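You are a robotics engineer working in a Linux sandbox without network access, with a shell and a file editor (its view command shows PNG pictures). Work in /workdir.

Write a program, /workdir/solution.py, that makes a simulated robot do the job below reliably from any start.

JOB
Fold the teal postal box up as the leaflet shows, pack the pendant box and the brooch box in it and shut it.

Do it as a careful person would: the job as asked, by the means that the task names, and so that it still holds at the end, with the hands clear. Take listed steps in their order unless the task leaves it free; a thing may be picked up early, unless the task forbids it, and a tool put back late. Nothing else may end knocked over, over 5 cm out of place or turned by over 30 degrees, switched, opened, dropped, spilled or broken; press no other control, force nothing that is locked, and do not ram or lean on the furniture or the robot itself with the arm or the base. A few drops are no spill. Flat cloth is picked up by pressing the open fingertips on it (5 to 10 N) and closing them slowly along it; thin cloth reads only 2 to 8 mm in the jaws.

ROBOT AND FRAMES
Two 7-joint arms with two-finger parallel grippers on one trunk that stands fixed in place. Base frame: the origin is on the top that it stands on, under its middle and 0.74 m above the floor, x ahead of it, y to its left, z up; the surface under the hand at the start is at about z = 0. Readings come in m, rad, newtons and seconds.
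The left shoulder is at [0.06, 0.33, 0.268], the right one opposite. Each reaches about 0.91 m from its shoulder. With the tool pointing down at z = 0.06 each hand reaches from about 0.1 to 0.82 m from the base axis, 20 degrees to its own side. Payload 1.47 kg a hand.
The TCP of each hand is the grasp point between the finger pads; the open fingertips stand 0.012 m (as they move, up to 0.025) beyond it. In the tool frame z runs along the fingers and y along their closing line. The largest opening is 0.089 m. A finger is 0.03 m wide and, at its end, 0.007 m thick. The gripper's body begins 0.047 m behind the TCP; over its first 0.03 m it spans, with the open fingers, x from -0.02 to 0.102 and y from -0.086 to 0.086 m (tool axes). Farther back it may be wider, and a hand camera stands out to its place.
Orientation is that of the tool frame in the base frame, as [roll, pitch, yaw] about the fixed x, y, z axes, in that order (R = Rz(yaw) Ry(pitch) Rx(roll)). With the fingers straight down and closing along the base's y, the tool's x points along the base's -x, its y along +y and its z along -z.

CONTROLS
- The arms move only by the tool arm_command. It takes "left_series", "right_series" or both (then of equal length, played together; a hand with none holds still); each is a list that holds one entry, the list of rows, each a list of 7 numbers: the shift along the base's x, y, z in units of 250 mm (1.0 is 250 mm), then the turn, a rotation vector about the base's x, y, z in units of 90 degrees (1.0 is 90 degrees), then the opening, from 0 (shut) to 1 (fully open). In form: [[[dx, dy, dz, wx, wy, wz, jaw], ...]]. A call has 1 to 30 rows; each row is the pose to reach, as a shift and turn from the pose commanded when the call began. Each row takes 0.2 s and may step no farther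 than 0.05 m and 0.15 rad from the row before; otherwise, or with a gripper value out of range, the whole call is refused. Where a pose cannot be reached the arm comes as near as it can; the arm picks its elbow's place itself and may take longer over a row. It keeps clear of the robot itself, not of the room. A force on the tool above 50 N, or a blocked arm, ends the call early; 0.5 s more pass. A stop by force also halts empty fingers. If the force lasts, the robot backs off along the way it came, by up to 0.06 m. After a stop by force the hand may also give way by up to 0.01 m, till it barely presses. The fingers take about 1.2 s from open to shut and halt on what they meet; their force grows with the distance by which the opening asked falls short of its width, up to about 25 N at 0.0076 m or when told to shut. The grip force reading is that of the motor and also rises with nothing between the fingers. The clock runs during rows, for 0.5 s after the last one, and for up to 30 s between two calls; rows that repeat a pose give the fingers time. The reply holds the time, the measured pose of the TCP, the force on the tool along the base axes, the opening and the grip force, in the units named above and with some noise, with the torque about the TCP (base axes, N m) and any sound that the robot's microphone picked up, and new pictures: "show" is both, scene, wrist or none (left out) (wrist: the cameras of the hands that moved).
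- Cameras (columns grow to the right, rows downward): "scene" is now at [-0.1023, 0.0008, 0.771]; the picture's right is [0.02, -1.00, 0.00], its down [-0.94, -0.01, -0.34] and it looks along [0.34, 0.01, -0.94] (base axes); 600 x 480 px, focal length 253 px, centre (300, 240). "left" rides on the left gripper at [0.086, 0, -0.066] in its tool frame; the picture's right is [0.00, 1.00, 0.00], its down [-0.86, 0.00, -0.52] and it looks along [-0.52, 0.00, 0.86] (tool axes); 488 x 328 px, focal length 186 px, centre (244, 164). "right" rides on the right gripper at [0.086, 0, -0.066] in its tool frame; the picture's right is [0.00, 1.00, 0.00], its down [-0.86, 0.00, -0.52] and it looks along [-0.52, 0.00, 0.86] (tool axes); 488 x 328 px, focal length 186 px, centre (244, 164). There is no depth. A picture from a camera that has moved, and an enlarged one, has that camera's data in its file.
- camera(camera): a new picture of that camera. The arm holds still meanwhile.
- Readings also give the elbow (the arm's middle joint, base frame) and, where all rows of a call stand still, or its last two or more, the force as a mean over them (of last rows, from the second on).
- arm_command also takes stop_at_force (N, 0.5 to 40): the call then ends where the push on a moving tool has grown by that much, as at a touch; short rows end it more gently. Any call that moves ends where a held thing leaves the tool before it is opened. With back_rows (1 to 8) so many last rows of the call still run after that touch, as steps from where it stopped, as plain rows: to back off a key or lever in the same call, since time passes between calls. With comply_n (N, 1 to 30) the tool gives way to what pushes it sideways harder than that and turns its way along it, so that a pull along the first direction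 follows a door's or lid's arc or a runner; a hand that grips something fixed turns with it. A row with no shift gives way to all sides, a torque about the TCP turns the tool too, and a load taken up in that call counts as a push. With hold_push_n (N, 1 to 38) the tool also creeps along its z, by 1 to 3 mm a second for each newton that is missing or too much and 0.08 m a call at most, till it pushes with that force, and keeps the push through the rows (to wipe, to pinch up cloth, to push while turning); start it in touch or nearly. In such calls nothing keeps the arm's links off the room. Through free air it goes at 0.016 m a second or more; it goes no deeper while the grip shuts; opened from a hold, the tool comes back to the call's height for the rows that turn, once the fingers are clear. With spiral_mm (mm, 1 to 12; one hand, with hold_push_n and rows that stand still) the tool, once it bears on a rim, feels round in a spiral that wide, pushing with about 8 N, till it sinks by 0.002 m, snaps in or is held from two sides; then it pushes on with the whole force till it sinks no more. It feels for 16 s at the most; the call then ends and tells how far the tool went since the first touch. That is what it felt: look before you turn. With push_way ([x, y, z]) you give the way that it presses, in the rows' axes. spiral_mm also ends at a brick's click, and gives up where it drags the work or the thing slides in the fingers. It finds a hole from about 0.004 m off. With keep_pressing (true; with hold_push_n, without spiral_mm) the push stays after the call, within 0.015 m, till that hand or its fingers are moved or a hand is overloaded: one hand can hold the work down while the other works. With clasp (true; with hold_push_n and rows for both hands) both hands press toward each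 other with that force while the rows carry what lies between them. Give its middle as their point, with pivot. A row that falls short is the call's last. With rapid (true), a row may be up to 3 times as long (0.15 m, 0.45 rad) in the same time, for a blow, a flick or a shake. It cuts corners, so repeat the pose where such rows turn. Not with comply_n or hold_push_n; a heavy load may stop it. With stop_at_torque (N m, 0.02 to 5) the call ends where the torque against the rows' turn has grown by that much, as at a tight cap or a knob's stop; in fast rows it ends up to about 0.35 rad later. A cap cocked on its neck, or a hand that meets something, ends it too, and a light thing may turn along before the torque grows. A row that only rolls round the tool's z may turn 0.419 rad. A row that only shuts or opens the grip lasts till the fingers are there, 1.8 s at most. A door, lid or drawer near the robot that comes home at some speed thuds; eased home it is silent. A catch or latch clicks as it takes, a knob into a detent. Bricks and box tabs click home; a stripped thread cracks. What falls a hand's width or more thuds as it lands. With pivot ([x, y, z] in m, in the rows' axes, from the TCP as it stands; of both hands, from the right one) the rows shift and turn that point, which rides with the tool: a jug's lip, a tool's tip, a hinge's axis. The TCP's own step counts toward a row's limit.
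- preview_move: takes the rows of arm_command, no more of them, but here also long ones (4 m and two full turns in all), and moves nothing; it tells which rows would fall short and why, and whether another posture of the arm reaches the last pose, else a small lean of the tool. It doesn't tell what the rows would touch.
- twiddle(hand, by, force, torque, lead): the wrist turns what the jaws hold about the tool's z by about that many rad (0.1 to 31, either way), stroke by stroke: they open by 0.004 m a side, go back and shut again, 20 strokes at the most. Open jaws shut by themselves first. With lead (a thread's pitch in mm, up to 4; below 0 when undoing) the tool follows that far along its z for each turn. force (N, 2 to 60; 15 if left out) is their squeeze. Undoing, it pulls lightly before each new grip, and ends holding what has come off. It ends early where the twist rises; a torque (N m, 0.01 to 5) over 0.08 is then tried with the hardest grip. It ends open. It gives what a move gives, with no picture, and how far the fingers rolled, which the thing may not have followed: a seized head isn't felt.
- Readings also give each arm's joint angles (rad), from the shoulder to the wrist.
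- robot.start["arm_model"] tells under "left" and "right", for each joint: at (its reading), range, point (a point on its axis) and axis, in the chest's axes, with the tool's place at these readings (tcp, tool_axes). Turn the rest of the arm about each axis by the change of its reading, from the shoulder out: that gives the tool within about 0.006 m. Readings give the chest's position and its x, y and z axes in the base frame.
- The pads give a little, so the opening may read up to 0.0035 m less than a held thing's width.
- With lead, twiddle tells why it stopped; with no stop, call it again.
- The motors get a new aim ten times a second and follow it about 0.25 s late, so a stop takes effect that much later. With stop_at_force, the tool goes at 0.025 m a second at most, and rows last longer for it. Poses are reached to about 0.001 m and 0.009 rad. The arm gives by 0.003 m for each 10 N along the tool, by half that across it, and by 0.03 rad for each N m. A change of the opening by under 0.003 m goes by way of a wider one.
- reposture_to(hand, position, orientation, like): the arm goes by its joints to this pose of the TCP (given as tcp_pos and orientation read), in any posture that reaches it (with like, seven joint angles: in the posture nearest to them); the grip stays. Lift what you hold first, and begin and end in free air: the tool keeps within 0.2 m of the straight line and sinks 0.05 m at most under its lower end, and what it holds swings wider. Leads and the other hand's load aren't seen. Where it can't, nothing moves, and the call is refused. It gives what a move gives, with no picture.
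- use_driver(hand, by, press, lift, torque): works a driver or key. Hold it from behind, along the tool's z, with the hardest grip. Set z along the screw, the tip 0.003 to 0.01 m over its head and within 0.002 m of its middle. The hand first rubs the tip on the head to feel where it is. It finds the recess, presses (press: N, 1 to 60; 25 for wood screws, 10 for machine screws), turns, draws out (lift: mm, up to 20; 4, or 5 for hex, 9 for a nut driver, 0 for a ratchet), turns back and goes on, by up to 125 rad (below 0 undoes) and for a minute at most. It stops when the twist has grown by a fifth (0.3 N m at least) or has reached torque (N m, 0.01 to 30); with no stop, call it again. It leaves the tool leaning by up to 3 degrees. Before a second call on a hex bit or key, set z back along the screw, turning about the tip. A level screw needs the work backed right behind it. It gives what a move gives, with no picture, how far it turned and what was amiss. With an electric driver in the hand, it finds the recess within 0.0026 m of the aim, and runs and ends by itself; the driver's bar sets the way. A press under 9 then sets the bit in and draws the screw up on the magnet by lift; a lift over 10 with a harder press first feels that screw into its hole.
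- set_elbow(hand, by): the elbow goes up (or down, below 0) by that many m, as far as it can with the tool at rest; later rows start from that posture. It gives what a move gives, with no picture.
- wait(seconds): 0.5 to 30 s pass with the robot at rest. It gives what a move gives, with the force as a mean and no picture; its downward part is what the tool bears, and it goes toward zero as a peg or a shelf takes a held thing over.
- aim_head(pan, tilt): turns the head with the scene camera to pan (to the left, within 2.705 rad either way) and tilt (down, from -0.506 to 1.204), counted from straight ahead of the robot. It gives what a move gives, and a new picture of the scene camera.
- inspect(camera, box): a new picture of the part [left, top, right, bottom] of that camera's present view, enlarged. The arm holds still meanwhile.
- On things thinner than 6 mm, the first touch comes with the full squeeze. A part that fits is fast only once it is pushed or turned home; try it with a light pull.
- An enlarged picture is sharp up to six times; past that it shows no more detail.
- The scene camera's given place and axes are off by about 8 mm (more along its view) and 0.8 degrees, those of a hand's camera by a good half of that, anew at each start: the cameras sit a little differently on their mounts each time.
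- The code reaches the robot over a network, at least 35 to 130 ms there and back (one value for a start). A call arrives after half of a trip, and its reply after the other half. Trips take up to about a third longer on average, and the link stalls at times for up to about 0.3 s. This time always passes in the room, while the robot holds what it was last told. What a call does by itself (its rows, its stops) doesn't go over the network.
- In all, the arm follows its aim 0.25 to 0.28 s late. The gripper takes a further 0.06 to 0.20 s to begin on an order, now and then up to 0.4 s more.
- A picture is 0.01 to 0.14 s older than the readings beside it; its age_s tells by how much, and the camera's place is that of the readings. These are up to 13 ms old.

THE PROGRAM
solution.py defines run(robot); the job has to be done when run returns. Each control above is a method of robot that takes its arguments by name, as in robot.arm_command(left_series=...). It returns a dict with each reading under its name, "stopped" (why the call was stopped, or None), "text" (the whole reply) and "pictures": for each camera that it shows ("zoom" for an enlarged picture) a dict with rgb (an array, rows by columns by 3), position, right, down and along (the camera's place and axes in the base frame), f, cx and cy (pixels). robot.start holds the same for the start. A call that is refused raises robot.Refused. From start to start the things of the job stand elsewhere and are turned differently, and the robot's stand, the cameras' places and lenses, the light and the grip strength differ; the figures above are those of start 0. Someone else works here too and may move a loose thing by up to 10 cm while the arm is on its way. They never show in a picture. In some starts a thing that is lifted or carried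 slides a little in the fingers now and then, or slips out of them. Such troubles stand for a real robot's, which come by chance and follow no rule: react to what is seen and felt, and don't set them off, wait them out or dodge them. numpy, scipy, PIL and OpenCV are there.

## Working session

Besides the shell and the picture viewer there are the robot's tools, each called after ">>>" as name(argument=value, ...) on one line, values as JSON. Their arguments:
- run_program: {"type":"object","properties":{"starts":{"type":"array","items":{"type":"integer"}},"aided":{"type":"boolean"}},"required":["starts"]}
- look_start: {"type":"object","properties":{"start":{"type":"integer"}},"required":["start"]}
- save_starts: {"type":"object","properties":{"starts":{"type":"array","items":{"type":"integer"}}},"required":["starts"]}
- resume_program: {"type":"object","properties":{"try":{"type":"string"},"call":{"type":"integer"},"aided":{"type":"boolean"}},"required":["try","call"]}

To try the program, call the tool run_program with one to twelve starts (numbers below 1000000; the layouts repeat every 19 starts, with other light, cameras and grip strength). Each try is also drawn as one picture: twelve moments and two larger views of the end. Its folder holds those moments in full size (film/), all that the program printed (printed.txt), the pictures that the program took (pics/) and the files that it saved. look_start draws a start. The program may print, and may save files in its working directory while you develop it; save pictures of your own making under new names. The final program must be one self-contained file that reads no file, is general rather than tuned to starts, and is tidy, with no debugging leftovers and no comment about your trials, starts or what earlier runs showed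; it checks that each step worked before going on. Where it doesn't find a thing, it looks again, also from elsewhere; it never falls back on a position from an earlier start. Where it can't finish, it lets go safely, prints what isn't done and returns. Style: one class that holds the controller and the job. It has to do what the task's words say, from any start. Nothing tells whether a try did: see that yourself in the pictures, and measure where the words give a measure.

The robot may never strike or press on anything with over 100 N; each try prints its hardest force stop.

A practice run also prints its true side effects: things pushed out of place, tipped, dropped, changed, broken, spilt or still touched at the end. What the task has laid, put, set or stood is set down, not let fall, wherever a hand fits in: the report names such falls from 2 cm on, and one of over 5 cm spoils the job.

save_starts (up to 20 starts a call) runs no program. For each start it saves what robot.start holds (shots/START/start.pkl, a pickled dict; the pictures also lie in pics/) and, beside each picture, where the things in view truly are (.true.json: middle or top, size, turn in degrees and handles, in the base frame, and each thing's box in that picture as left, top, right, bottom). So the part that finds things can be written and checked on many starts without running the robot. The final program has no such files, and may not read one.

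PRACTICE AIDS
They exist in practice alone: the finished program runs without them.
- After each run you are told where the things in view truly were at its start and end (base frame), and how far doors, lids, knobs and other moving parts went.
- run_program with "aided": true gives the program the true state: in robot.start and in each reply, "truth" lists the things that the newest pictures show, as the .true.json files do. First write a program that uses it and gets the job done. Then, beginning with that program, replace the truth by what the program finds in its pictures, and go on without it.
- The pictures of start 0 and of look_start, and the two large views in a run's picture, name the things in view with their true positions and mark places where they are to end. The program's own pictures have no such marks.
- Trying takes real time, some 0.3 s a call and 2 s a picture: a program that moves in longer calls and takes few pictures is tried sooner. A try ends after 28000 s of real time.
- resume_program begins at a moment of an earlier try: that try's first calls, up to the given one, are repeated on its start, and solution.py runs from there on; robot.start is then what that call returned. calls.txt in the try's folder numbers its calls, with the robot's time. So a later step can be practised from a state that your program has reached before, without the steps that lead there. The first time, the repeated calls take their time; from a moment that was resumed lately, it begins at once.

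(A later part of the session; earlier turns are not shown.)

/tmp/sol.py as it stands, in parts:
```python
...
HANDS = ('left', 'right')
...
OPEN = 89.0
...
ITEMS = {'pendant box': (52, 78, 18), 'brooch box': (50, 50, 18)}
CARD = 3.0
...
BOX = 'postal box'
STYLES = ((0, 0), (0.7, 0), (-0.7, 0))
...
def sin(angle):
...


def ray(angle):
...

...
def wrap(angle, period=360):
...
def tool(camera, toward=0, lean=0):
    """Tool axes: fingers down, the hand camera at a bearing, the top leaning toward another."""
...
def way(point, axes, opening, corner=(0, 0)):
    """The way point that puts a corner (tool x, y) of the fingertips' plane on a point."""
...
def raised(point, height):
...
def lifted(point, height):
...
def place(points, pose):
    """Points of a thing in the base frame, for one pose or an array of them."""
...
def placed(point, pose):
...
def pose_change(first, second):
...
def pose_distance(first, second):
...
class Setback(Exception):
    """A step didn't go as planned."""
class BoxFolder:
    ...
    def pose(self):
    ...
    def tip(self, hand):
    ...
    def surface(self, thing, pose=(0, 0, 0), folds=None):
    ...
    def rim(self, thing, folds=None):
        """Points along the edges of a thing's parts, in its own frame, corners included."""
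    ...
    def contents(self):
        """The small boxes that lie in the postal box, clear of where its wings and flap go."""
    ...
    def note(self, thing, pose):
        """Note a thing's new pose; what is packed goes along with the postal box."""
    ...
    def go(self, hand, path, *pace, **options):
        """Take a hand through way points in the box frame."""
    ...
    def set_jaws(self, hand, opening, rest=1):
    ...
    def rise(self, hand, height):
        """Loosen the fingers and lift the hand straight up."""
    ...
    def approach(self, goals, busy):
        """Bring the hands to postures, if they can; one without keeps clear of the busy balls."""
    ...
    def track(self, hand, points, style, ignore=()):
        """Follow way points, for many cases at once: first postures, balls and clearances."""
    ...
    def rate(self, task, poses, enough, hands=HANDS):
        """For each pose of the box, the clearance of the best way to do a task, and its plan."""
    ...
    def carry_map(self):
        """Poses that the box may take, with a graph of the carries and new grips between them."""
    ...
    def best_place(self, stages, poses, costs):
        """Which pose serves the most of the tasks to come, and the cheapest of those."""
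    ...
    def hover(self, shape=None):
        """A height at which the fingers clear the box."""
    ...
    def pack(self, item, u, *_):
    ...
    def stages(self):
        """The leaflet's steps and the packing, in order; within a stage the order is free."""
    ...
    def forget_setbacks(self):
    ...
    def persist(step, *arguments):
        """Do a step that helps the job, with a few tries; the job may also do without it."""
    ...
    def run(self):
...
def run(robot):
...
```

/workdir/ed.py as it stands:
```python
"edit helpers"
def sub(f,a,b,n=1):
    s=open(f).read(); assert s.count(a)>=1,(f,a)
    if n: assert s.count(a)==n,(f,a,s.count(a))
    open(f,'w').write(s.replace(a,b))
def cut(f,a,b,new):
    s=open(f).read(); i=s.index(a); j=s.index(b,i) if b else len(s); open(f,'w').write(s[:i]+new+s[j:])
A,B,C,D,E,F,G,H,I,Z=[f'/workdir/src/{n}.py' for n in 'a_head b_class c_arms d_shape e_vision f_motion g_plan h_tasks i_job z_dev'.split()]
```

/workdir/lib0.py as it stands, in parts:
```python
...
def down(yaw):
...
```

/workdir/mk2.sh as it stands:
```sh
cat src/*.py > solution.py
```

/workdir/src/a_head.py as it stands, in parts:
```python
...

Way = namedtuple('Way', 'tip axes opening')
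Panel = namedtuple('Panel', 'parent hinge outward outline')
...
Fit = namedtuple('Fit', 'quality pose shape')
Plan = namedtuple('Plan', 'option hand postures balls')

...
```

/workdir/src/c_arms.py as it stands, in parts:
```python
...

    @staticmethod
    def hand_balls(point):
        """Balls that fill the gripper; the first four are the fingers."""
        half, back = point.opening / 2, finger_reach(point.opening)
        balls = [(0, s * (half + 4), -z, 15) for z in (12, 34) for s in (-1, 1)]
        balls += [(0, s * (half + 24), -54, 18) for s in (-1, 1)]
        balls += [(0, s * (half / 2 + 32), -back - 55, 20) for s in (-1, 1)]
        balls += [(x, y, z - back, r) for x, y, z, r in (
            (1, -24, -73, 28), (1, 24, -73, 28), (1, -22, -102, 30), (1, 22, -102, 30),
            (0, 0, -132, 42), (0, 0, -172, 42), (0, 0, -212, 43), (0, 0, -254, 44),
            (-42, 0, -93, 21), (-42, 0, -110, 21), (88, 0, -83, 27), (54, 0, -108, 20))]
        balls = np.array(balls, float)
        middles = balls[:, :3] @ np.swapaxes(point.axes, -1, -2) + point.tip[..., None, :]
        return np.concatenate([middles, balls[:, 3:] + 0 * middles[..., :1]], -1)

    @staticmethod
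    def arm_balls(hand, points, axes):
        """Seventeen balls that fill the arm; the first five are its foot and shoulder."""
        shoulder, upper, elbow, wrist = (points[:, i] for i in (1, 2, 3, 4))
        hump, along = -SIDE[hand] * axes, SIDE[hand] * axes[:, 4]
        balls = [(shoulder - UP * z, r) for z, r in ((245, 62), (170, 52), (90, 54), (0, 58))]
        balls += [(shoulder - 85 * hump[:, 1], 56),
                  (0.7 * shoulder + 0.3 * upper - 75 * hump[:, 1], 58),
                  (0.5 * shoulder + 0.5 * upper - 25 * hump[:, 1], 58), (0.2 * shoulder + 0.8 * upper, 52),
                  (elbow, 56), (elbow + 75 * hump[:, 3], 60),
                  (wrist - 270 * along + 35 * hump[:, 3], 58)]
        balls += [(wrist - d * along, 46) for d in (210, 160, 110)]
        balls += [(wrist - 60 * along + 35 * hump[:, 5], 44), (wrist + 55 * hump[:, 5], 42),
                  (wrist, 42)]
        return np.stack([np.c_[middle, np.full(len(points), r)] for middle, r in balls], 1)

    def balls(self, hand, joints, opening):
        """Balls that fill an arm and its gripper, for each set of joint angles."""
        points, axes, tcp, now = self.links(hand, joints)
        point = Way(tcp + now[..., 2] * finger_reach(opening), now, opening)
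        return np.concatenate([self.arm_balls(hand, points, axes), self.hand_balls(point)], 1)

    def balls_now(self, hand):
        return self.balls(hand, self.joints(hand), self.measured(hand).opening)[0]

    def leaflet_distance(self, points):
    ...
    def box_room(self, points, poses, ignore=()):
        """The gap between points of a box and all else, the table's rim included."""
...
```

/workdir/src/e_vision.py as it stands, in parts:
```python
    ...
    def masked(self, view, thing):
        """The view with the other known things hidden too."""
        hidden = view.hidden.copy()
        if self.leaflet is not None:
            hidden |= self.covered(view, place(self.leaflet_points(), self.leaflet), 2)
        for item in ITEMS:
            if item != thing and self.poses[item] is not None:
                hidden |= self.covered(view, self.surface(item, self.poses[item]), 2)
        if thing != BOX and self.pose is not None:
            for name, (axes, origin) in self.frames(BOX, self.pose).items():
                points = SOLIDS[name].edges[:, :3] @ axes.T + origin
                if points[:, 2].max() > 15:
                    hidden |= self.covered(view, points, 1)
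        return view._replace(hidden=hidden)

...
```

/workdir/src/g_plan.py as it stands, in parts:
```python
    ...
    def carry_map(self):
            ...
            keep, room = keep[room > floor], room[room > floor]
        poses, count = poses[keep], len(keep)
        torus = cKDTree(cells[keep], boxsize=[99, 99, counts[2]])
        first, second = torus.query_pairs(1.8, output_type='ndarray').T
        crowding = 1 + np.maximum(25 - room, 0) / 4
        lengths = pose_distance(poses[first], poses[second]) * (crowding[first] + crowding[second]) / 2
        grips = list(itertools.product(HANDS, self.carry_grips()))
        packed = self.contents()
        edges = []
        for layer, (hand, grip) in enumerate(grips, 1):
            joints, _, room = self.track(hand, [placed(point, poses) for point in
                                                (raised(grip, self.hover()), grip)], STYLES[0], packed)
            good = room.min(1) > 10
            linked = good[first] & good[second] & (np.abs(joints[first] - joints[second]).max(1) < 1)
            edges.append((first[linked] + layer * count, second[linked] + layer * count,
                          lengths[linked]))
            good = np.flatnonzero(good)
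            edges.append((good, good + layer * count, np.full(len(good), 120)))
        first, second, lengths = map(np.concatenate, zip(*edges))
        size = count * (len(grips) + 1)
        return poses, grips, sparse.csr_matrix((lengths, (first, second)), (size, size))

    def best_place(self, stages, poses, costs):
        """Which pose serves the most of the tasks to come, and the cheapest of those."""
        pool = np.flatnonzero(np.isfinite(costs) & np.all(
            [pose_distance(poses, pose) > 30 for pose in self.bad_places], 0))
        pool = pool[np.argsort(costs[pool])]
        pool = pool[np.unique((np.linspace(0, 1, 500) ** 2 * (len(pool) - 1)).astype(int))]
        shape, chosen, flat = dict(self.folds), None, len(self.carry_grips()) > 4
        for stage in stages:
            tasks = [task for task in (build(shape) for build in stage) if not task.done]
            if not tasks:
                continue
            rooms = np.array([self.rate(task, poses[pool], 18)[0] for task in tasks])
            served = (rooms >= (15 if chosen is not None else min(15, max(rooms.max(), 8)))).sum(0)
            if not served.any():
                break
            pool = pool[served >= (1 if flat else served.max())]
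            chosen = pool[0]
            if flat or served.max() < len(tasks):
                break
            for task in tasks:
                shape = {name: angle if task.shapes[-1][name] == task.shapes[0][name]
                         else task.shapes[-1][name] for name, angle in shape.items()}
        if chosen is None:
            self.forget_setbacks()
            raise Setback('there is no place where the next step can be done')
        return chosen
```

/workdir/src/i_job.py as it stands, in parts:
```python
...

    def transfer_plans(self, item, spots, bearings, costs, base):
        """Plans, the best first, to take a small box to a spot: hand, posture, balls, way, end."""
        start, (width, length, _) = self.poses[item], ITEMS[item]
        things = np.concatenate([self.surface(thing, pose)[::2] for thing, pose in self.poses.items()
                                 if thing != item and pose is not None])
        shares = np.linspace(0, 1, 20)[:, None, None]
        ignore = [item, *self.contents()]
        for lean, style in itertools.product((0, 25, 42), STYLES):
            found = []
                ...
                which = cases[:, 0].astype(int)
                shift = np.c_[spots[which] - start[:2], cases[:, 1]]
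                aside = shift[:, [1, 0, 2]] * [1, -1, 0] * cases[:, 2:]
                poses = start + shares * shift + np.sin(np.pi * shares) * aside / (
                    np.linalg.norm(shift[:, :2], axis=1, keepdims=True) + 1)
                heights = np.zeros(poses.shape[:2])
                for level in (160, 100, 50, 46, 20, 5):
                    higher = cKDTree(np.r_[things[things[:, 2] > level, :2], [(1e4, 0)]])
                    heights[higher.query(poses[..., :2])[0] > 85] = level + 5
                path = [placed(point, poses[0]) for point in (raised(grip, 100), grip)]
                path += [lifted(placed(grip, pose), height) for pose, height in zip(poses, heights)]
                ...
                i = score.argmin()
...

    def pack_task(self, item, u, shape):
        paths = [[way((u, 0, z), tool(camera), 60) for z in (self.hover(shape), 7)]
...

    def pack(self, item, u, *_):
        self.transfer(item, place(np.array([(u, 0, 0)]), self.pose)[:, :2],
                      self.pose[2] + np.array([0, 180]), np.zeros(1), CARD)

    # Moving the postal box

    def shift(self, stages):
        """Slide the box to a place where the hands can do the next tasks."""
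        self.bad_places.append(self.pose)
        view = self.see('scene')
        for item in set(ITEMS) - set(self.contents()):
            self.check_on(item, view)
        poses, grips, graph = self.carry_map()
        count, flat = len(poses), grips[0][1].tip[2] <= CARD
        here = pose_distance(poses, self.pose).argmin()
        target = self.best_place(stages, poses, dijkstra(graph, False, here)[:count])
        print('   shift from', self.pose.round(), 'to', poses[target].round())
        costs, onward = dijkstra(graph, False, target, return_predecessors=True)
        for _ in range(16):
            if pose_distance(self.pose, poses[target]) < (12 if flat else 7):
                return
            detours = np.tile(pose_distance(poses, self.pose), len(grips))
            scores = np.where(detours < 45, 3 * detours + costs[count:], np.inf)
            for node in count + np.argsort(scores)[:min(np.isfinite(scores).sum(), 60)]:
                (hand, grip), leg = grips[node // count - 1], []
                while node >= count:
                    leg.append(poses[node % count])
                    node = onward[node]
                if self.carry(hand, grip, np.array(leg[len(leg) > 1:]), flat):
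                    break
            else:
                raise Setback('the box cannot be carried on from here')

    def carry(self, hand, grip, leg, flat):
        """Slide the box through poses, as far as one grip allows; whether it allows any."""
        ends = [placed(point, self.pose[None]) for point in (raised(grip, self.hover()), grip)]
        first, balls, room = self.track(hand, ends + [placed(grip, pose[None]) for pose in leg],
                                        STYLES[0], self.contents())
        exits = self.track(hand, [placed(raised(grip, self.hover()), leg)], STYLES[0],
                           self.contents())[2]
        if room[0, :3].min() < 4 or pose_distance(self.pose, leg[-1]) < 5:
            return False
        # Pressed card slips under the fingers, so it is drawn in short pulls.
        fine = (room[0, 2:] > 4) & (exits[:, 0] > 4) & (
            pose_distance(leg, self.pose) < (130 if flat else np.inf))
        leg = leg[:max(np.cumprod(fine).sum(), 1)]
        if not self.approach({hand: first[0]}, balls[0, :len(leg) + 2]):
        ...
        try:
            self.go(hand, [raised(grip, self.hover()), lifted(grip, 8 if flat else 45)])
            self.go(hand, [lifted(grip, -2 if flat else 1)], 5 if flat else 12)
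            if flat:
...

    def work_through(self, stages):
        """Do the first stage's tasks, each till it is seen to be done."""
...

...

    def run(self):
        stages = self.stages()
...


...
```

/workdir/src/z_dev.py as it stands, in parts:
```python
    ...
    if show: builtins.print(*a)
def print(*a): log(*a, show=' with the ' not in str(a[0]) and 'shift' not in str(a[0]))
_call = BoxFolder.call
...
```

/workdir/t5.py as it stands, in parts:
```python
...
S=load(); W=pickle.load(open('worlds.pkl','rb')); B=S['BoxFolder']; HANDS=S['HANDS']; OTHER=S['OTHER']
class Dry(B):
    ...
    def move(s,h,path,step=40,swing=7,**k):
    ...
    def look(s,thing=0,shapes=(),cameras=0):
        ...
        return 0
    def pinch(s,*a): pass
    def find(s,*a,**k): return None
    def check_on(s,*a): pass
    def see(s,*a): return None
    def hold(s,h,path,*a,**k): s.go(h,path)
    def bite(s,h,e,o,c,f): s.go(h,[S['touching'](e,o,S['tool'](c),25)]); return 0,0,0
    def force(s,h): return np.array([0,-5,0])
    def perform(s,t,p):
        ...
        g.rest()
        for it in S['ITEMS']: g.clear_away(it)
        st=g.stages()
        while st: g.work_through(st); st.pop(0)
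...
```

```bash
cd /workdir; export OMP_NUM_THREADS=1; python - <<'EOF'
from ed import *
cut(I,"    def transfer_plans","    def pack_task",'''    @staticmethod
    def item_grips(item, lean, lengthwise, off_middle):
        """Ways to take a small box, with the width that each one grips."""
        width = ITEMS[item][lengthwise]
        return [(way((*(off_middle - lean / 5) * ray(camera + behind), 4 + 15 * sin(lean)),
                     tool(camera, camera + behind, lean), min(width + 24, OPEN)), width)
                for camera in np.array([90, 270]) - 90 * lengthwise
                for behind in ((0, 180) if lean else (0,))]

    @staticmethod
    def errand(grip, poses, heights, base):
        """The way from above a small box, through its poses, to above where it is set down."""
        return [lifted(placed(grip, pose), height) for pose, height in zip(
            (poses[0], poses[0], *poses, poses[-1], poses[-1]), (95, 0, *heights, base, 95))]

    def errands(self, item, kinds, spots, bearings, costs, base):
        """Plans, the best first, to take a small box to one of some spots."""
        start, ignore = self.poses[item], [item, *self.contents()]
        things = np.concatenate([self.surface(thing, pose)[::2] for thing, pose in self.poses.items()
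                                 if thing != item and pose is not None])
        shares = np.linspace(0, 1, 20)[:, None, None]
        for kind, style in itertools.product(kinds, STYLES):
            found = []
            for hand, (grip, width) in itertools.product(HANDS, self.item_grips(item, *kind)):
                pick = [placed(point, start[None]) for point in (lifted(grip, 95), grip)]
                if self.track(hand, pick, style, ignore)[2].min() < 5:
                    continue
                changes = wrap(bearings - np.degrees(np.arctan2(*pick[0].axes[0, 1::-1, 0])))
                changes = [change for change in (*changes, *changes - 360 * np.sign(changes))
                           if abs(change) < (100 if len(bearings) > 2 else 290)]
                cases = np.array(list(itertools.product(range(len(spots)), changes,
                                                        (0, 90, -90, 180, -180))))
                which = cases[:, 0].astype(int)
                shift = np.c_[spots[which] - start[:2], cases[:, 1]]
                aside = shift[:, [1, 0, 2]] * [1, -1, 0] * cases[:, 2:]
                poses = start + shares * shift + np.sin(np.pi * shares) * aside / (
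                    np.linalg.norm(shift[:, :2], axis=1, keepdims=True) + 1)
                heights = np.zeros(poses.shape[:2])
                for level in (160, 100, 50, 46, 20, 5):
                    higher = cKDTree(np.r_[things[things[:, 2] > level, :2], [(1e4, 0)]])
                    near = higher.query(poses[..., :2])[0] < 85
                    heights[~near] = level + 5
                first, balls, room = self.track(hand, self.errand(grip, poses, heights, base),
                                                style, ignore)
                swept = np.array([self.box_room(self.rim(item), some, [item]) for some in poses])
                room = np.minimum(room.min(1), swept.min(0) + np.maximum(8 - swept[0], 0))
                score = (costs[which] + np.linalg.norm(np.diff(poses, axis=0), axis=2).sum(0)
                         + 3 * heights.mean(0) - 25 * np.minimum(room, 20) + 1e6 * (room < 5))
                i = score.argmin()
                if room[i] >= 5:
                    found.append(Errand(score[i], hand, first[i], balls[i], grip, width,
                                        poses[:, i], heights[:, i]))
            yield from sorted(found, key=lambda errand: errand.score)[:2]

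    def transfer(self, item, kinds, spots, bearings, costs, base=0):
        """Take a small box to one of some spots, low over the table; whether a hand can."""
        for _ in range(5):
            for errand in self.errands(item, kinds, spots, bearings, costs, base):
                if self.approach({errand.hand: errand.posture}, errand.balls):
                    break
            else:
                return False
            hand, poses = errand.hand, errand.poses
            self.set_jaws(hand, errand.grip.opening)
            if self.look(item, cameras=[hand]) < 15:
                break
        else:
            raise Setback(f'the {item} does not stay in its place')
        poses = poses + np.linspace(pose_change(poses[0], self.poses[item]), 0, len(poses))
        path = self.errand(errand.grip, poses, errand.heights, base)
        shut = [point._replace(opening=0) for point in path]
        try:
            self.move(hand, [path[0], lifted(path[1], 25)])
            self.move(hand, path[1:2], 5, rest=1, stop_at_force=15)
            self.pinch(hand, errand.width)
            self.move(hand, shut[2:-2], 25, 6, holding=True)
            self.note(item, poses[-1])
            self.pinch(hand, errand.width)
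            self.move(hand, [lifted(shut[-2], 8)], 15, holding=True)
            self.move(hand, shut[-2:-1], 3, rest=2, holding=True)
            self.set_jaws(hand, errand.width + 6)
        finally:
            self.rise(hand, 100)
            self.set_jaws(hand, OPEN)
            self.look(item, cameras=[hand])
        return True

    def free_spots(self, item):
        """Spots with room for a small box, and which of them each hand reaches with ease."""
        poses = np.array(list(itertools.product(range(100, 760, 50), range(-700, 750, 50), [0.0])))
        ring = np.array([(*65 * ray(angle), 5) for angle in range(0, 360, 45)])
        box = cKDTree(self.surface(BOX, self.pose)[:, :2])
        poses = poses[(self.box_room(ring, poses, [item]) > 10) & (box.query(poses[:, :2])[0] > 90)]
        reached = [sum(self.track(hand, [placed(way((0, 0, 4), tool(camera), 76), poses)],
                                  STYLES[0], [item])[2][:, 0] > 20
                       for camera in (0, 90, 180, 270)) > 1 for hand in HANDS]
        return poses[:, :2], np.array(reached)

    def deliver(self, item, *goal):
        """Transfer a small box; where no one hand can, by way of a spot that both reach."""
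        if self.transfer(item, *goal):
            return
        spots, reached = self.free_spots(item)
        spots = spots[reached.all(0) & (np.linalg.norm(spots - self.poses[item][:2], axis=1) > 40)]
        if not (len(spots) and self.transfer(item, GRIPS, spots, BEARINGS, np.abs(spots[:, 1]))
                and self.transfer(item, *goal)):
            raise Setback(f'no hand can take the {item} where it is to go')

    def clear_away(self, item):
        """Set a small box aside, out of the space that the folding needs."""
        def remoteness(spots):
            return np.linalg.norm(spots[..., None, :2] - [self.pose[:2], (260, 0)], axis=-1).min(-1)

        self.look(item, cameras=['scene'])
        spots, reached = self.free_spots(item)
        enough = min(380, remoteness(spots[reached.any(0)]).max() - 60)
        if remoteness(self.poses[item]) < enough:
            costs = 5 * np.maximum(480 - remoteness(spots), 0)
            order = np.argsort(costs + np.linalg.norm(spots - self.poses[item][:2], axis=1))
            best = np.concatenate([order[(mine & (remoteness(spots) > enough + 10))[order]][:15]
                                   for mine in reached])
            self.deliver(item, GRIPS, spots[best], BEARINGS, costs[best])

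    def clear_table(self):
        """Set the small boxes aside, with a few tries; the job may also do without."""
        for item in ITEMS:
            for _ in range(4 * (item not in self.contents())):
                try:
                    self.clear_away(item)
                    break
                except Setback as setback:
                    print(f'  setback: {setback}')

''')
sub(I,'''                    near = higher.query(poses[..., :2])[0] < 85
                    heights[~near] = level + 5
''','''                    heights[higher.query(poses[..., :2])[0] > 85] = level + 5
''')
cut(I,"    def pack(self","    # Moving the postal",'''    def pack(self, item, u, *_):
        upright = GRIPS[:1] if ITEMS[item][1] > 70 else [(0, 0, 0), (0, 1, 0)]
        self.deliver(item, upright, place(np.array([(u, 0, 0)]), self.pose)[:, :2],
                     self.pose[2] + np.array([0, 180]), np.zeros(1), CARD)

''')
sub(A,"Way = namedtuple",'''# Grips on a small box, the best first: the lean, whether lengthwise, and how far off its middle
GRIPS = ((0, 0, 0), (0, 1, 0), (25, 0, 0), (25, 1, 5), (25, 0, 18), (40, 0, 10), (40, 1, 5))
BEARINGS = np.arange(0, 360, 45)

Way = namedtuple''')
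sub(A,"Plan = namedtuple","Errand = namedtuple('Errand', 'score hand posture balls grip width poses heights')\nPlan = namedtuple")
cut(I,"    @staticmethod\n    def persist","    def run(self)","")
sub(I,'''            for item in ITEMS:
                self.persist(self.clear_away, item)
''','''            self.clear_table()
''')
# flat drag
sub(G,'''        edges = []
        for layer''','''        changes, edges = pose_change(poses[first], poses[second]), []
        for layer''')
sub(G,'''            edges.append((first[linked] + layer''','''            if grip.tip[2] <= CARD:
                # Pressed card turns as a pull at that point turns it, however the hand turns.
                lever = 45 - grip.tip[1]
                pull = ((changes[:, :2] * ray(poses[first, 2])).sum(1)
                        - grip.tip[1] * np.radians(changes[:, 2]))
                linked &= abs(np.degrees(lever * pull / (115 ** 2 + lever ** 2)) - changes[:, 2]) < 4
            edges.append((first[linked] + layer''')
sub(G,'''            served = (rooms >= (15 if chosen is not None else min(15, max(rooms.max(), 8)))).sum(0)
''','''            least = 15 if chosen is not None else np.clip(rooms.max(), 8, 12 if flat else 15)
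            served = (rooms >= least).sum(0)
''')
cut(G,"        if chosen is None:\n            self.forget","        return chosen","")
cut(I,"    def shift(self","        try:\n            self.go(hand, [raised(grip, self.hover()), lifted(grip, 8",'''    def shift(self, stages):
        """Slide the box to a place where the hands can do the next tasks."""
        self.bad_places.append(self.pose)
        view = self.see('scene')
        for item in set(ITEMS) - set(self.contents()):
            self.check_on(item, view)
        poses, grips, graph = self.carry_map()
        count, flat = len(poses), grips[0][1].tip[2] <= CARD
        here = pose_distance(poses, self.pose).argmin()
        target = self.best_place(stages, poses, dijkstra(graph, False, here)[:count])
        if target is None:
            self.forget_setbacks()
            self.clear_table()
            raise Setback('there is no place where the next step can be done')
        print('   shift from', self.pose.round(), 'to', poses[target].round())
        costs, onward = dijkstra(graph, False, target, return_predecessors=True)
        idle = 0
        while pose_distance(self.pose, poses[target]) > (12 if flat else 7) and idle < 3:
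            before = self.pose
            detours = np.tile(pose_distance(poses, self.pose), len(grips))
            scores = np.where(detours < 45, 3 * detours + costs[count:], np.inf)
            for node in count + np.argsort(scores)[:min(np.isfinite(scores).sum(), 60)]:
                (hand, grip), leg = grips[node // count - 1], []
                while node >= count:
                    leg.append(poses[node % count])
                    node = onward[node]
                if self.carry(hand, grip, np.array(leg[len(leg) > 1:]), flat):
                    break
            else:
                raise Setback('the box cannot be carried on from here')
            if flat and self.next_task(stages[0], 7):
                return
            idle += 0.2 + (pose_distance(before, self.pose) < 10)

    def carry(self, hand, grip, leg, flat):
        """Slide the box through poses, as far as one grip allows; whether it allows any."""
        distance = pose_distance(self.pose, leg)
        if distance[-1] < 5:
            return False
        if flat:
            # Pressed card slips under the fingers, so it is drawn in short pulls that overshoot.
            leg = leg[:max(np.cumprod(distance < 130).sum(), 1)]
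            more = pose_change(self.pose, leg[-1]) * min(0.7, 25 / (distance[len(leg) - 1] + 1))
            leg = np.r_[leg, leg[-1:] + more]
        ends = [placed(point, self.pose[None]) for point in (raised(grip, self.hover()), grip)]
        first, balls, room = self.track(hand, ends + [placed(grip, pose[None]) for pose in leg],
                                        STYLES[0], self.contents())
        exits = self.track(hand, [placed(raised(grip, self.hover()), leg)], STYLES[0],
                           self.contents())[2]
        if room[0, :3].min() < 4:
            return False
        leg = leg[:max(np.cumprod((room[0, 2:] > 4) & (exits[:, 0] > 4)).sum(), 1)]
        if not self.approach({hand: first[0]}, balls[0, :len(leg) + 2]):
            return False
        if self.look() > 12:
            return True
''')
cut(I,"    def work_through","    def run(self)",'''    def open_tasks(self, stage):
        return [task for task in (build(dict(self.folds)) for build in stage) if not task.done]

    def next_task(self, stage, least=5):
        """An open task that can be done where the box stands, with its plan."""
        for task in self.open_tasks(stage):
            (room,), (plan,) = self.rate(task, self.pose[None], 20)
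            if room > least:
                return task, plan
        return None

    def work_through(self, stages):
        """Do the first stage's tasks, each till it is seen to be done."""
        tries = Counter()
        self.forget_setbacks()
        for _ in range(10 + 3 * len(stages[0])):
            if not self.open_tasks(stages[0]):
                return
            try:
                if found := self.next_task(stages[0]):
                    task, plan = found
                    tries[task.name] += 1
                    if tries[task.name] % 3 == 0:
                        self.barred[plan.hand].append(plan.postures[plan.hand])
                    self.perform(task, plan)
                else:
                    self.shift(stages)
            except Setback as setback:
                print(f'  setback: {setback}')
        if tasks := self.open_tasks(stages[0]):
            raise Setback('could not ' + ' and '.join(task.name for task in tasks))

''')
sub('t5.py',"        for it in S['ITEMS']: g.clear_away(it)\n","        g.clear_table(); print(' items',[g.poses[i].round() for i in S['ITEMS']],end='')\n")
sub('t5.py',"    def pinch(s,*a): pass","    def pinch(s,*a): pass\n    def carry(s,h,grip,leg,flat):\n        r=super().carry(h,grip,leg,flat)\n        if r and flat: print('~',end='')\n        return r\n    def transfer(s,*a):\n        r=super().transfer(*a); print('T' if r else 'x',end=''); return r")
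EOF
python --version; (timeout 560 python t5.py 2 4 5 6 7 8 9 > /tmp/a.txt 2>&1 &  timeout 560 python t5.py 10 11 12 13 16 18 1 > /tmp/b.txt 2>&1; wait); cat /tmp/a.txt /tmp/b.txt
```

```text
Python 3.13.15
== 2 [137.4 -10.2 272.7]TT items [array([350., 400., -90.]), array([550., 400.,  45.])] > [112.  15. 283.]~ > [ 189. -112.  232.] > [ 289. -212.  382.] > [ 264. -237.   22.]TT   DONE 296 98s
== 4 [194.1 -12.4  80.9]TT items [array([250., 500., 180.]), array([300., 400.,   0.])]      !! -1 joint right [ 2.6 -0.2 -1.5  3.   0.3 -0.3  2.5] [193.1 -18.6   9.1] fold the right side 24
 > [ 244. -162.   11.] > [169. 138.  91.] > [194. -62.  -9.]xTTT > [269. -62.  11.]   DONE 307 62s
== 5 [143.6  94.9 -79.2]TT items [array([ 600., -350.,    0.]), array([ 450., -400.,   90.])] > [144.  45. -79.]~ > [269.  50.   1.] > [ 194. -150.  -99.]TxTT > [ 269. -100.  -89.]   DONE 281 79s
== 6 [250.2 316.  214.4]TT items [array([750., 350.,  90.]), array([650., 500.,  90.])] > [425. 316. 114.] > [375. 316. 144.] > [450. 416. 104.] > [475. 366. 124.]TT > [350. 341.  44.]   DONE 267 48s
== 7 [181.7 -35.5 108.8]TT items [array([300., 450.,  90.]), array([ 300., -450., -135.])]      !! -1 joint left [ 1.2 -0.3 -0.1  3.   0.1  0.1 -0.1] [194.7  19.3  54.3] fold the left side 22
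 > [232.  14.   9.] > [207. -36. -11.] > [257. -36.   9.]TT   DONE 250 44s
== 8 [152.1  21.9  91.8]TT items [array([250., 500.,   0.]), array([ 300., -400.,    0.])] > [202.  22.  92.]~      !! -1 joint left [ 1.4 -0.3 -0.3  3.   0.8  0.1  1.9] [226.6  29.2  55.1] fold the left side 21
      !! -1 joint left [ 2.5 -0.4 -1.4  3.1  0.7 -0.3  1.9] [196.2  43.2   9.1] fold the left front ear 23
 > [272. 172. 172.] > [272. 222. 152.]TT   DONE 247 55s
== 9 [ 97.1 167.1 245.7]TT items [array([400., 550., -90.]), array([200., 550., 135.])] > [147.  -8. 246.]~~ > [ 339. -213.  236.] > [ 264. -163.  226.]xTTT > [ 264. -138.  206.] > [ 289. -163.  206.] > [ 314. -188.  206.]   DONE 302 121s
== 10 [187.4 -20.5  77.1]TT items [array([ 300.,  500., -135.]), array([ 300., -400.,   90.])] > [187. 104. 127.] > [187.  79.  77.] > [187. -46. -13.]TT > [262. -71.  17.]   DONE 283 67s
== 11 [270.5 164.2 -13.7]TT items [array([250., 550., 135.]), array([ 300., -400.,  180.])] > [220.  64.  -4.] > [170. 114.  86.] > [195. -86. -14.]      !! -1 joint left [ 1.  -0.6  0.2  3.1 -0.6  0.4 -1.7] [217.6  95.1  61.5] fold the right wing 35
      !! -1 joint right [ 1.3 -0.  -0.1  2.7  0.6  0.1  2.4] [234.2  73.2  65.1] fold the flap 24
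TT > [ 245. -111.   16.]   DONE 298 88s
== 12 [188.  -33.7  79. ]TT items [array([ 300.,  450., -180.]), array([ 300., -450.,    0.])] > [288. -34.   9.] > [288.  -9.  -1.]TT   DONE 236 43s
== 13 [172.9  -9.5 117.4]TT items [array([300., 500.,  45.]), array([ 300., -450.,  -90.])] > [273. -84. 177.] > [273. 141. 177.] > [198.  91. 187.]TT > [273. 166. 177.]      !! -9.866413 other right [ 1.4  0.2 -0.1  1.9  0.   1.1 -0.2] [186.  169.5 175.2] after pack the brooch box 4
   DONE 270 54s
== 16 [179.8  -9.2 273.9]TT items [array([ 450., -450.,  225.]), array([ 300., -500.,  135.])]      !! -1 joint left [ 1.9  0.1 -0.6  2.7  1.9  0.1  1.1] [209.3  -0.9   9.1] fold the right side 23
 > [255.  91. 124.] > [330.  41. 124.] > [305. 216. 164.]TT   DONE 262 59s
== 18 [198.3 -43.  101.7]TT items [array([ 300.,  500., -135.]), array([ 350., -450.,    0.])]      !! -1 joint left [ 1.7  0.2 -0.4  2.6  1.9  0.1  1.2] [226.4 -30.7   9.1] fold the left side 23
 > [298.  57. 182.] > [298.  82. 172.]TT   DONE 236 37s
== 1 [224.5  26.8  85.3]TT items [array([300., 500., -45.]), array([150., 550.,  90.])] > [274. 177. 175.] > [299. 202. 155.]TT   DONE 247 36s
```

```bash
cd /workdir; python - <<'EOF'
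from ed import *
sub(I,'''        upright = GRIPS[:1] if ITEMS[item][1] > 70 else [(0, 0, 0), (0, 1, 0)]
''','''        upright = GRIPS[:1 if item == 'pendant box' else 2]
''')
sub(Z,"def print(*a): log(*a, show=' with the ' not in str(a[0]) and 'shift' not in str(a[0]))","""SEEN = Counter()
def print(*a):
    SEEN[str(a[0])[:50]] += 1
    log(*a, show=' with the ' not in str(a[0]) and 'shift' not in str(a[0]) and SEEN[str(a[0])[:50]] < 3)""")
EOF
sh mk2.sh
```

```text
(no output)
```

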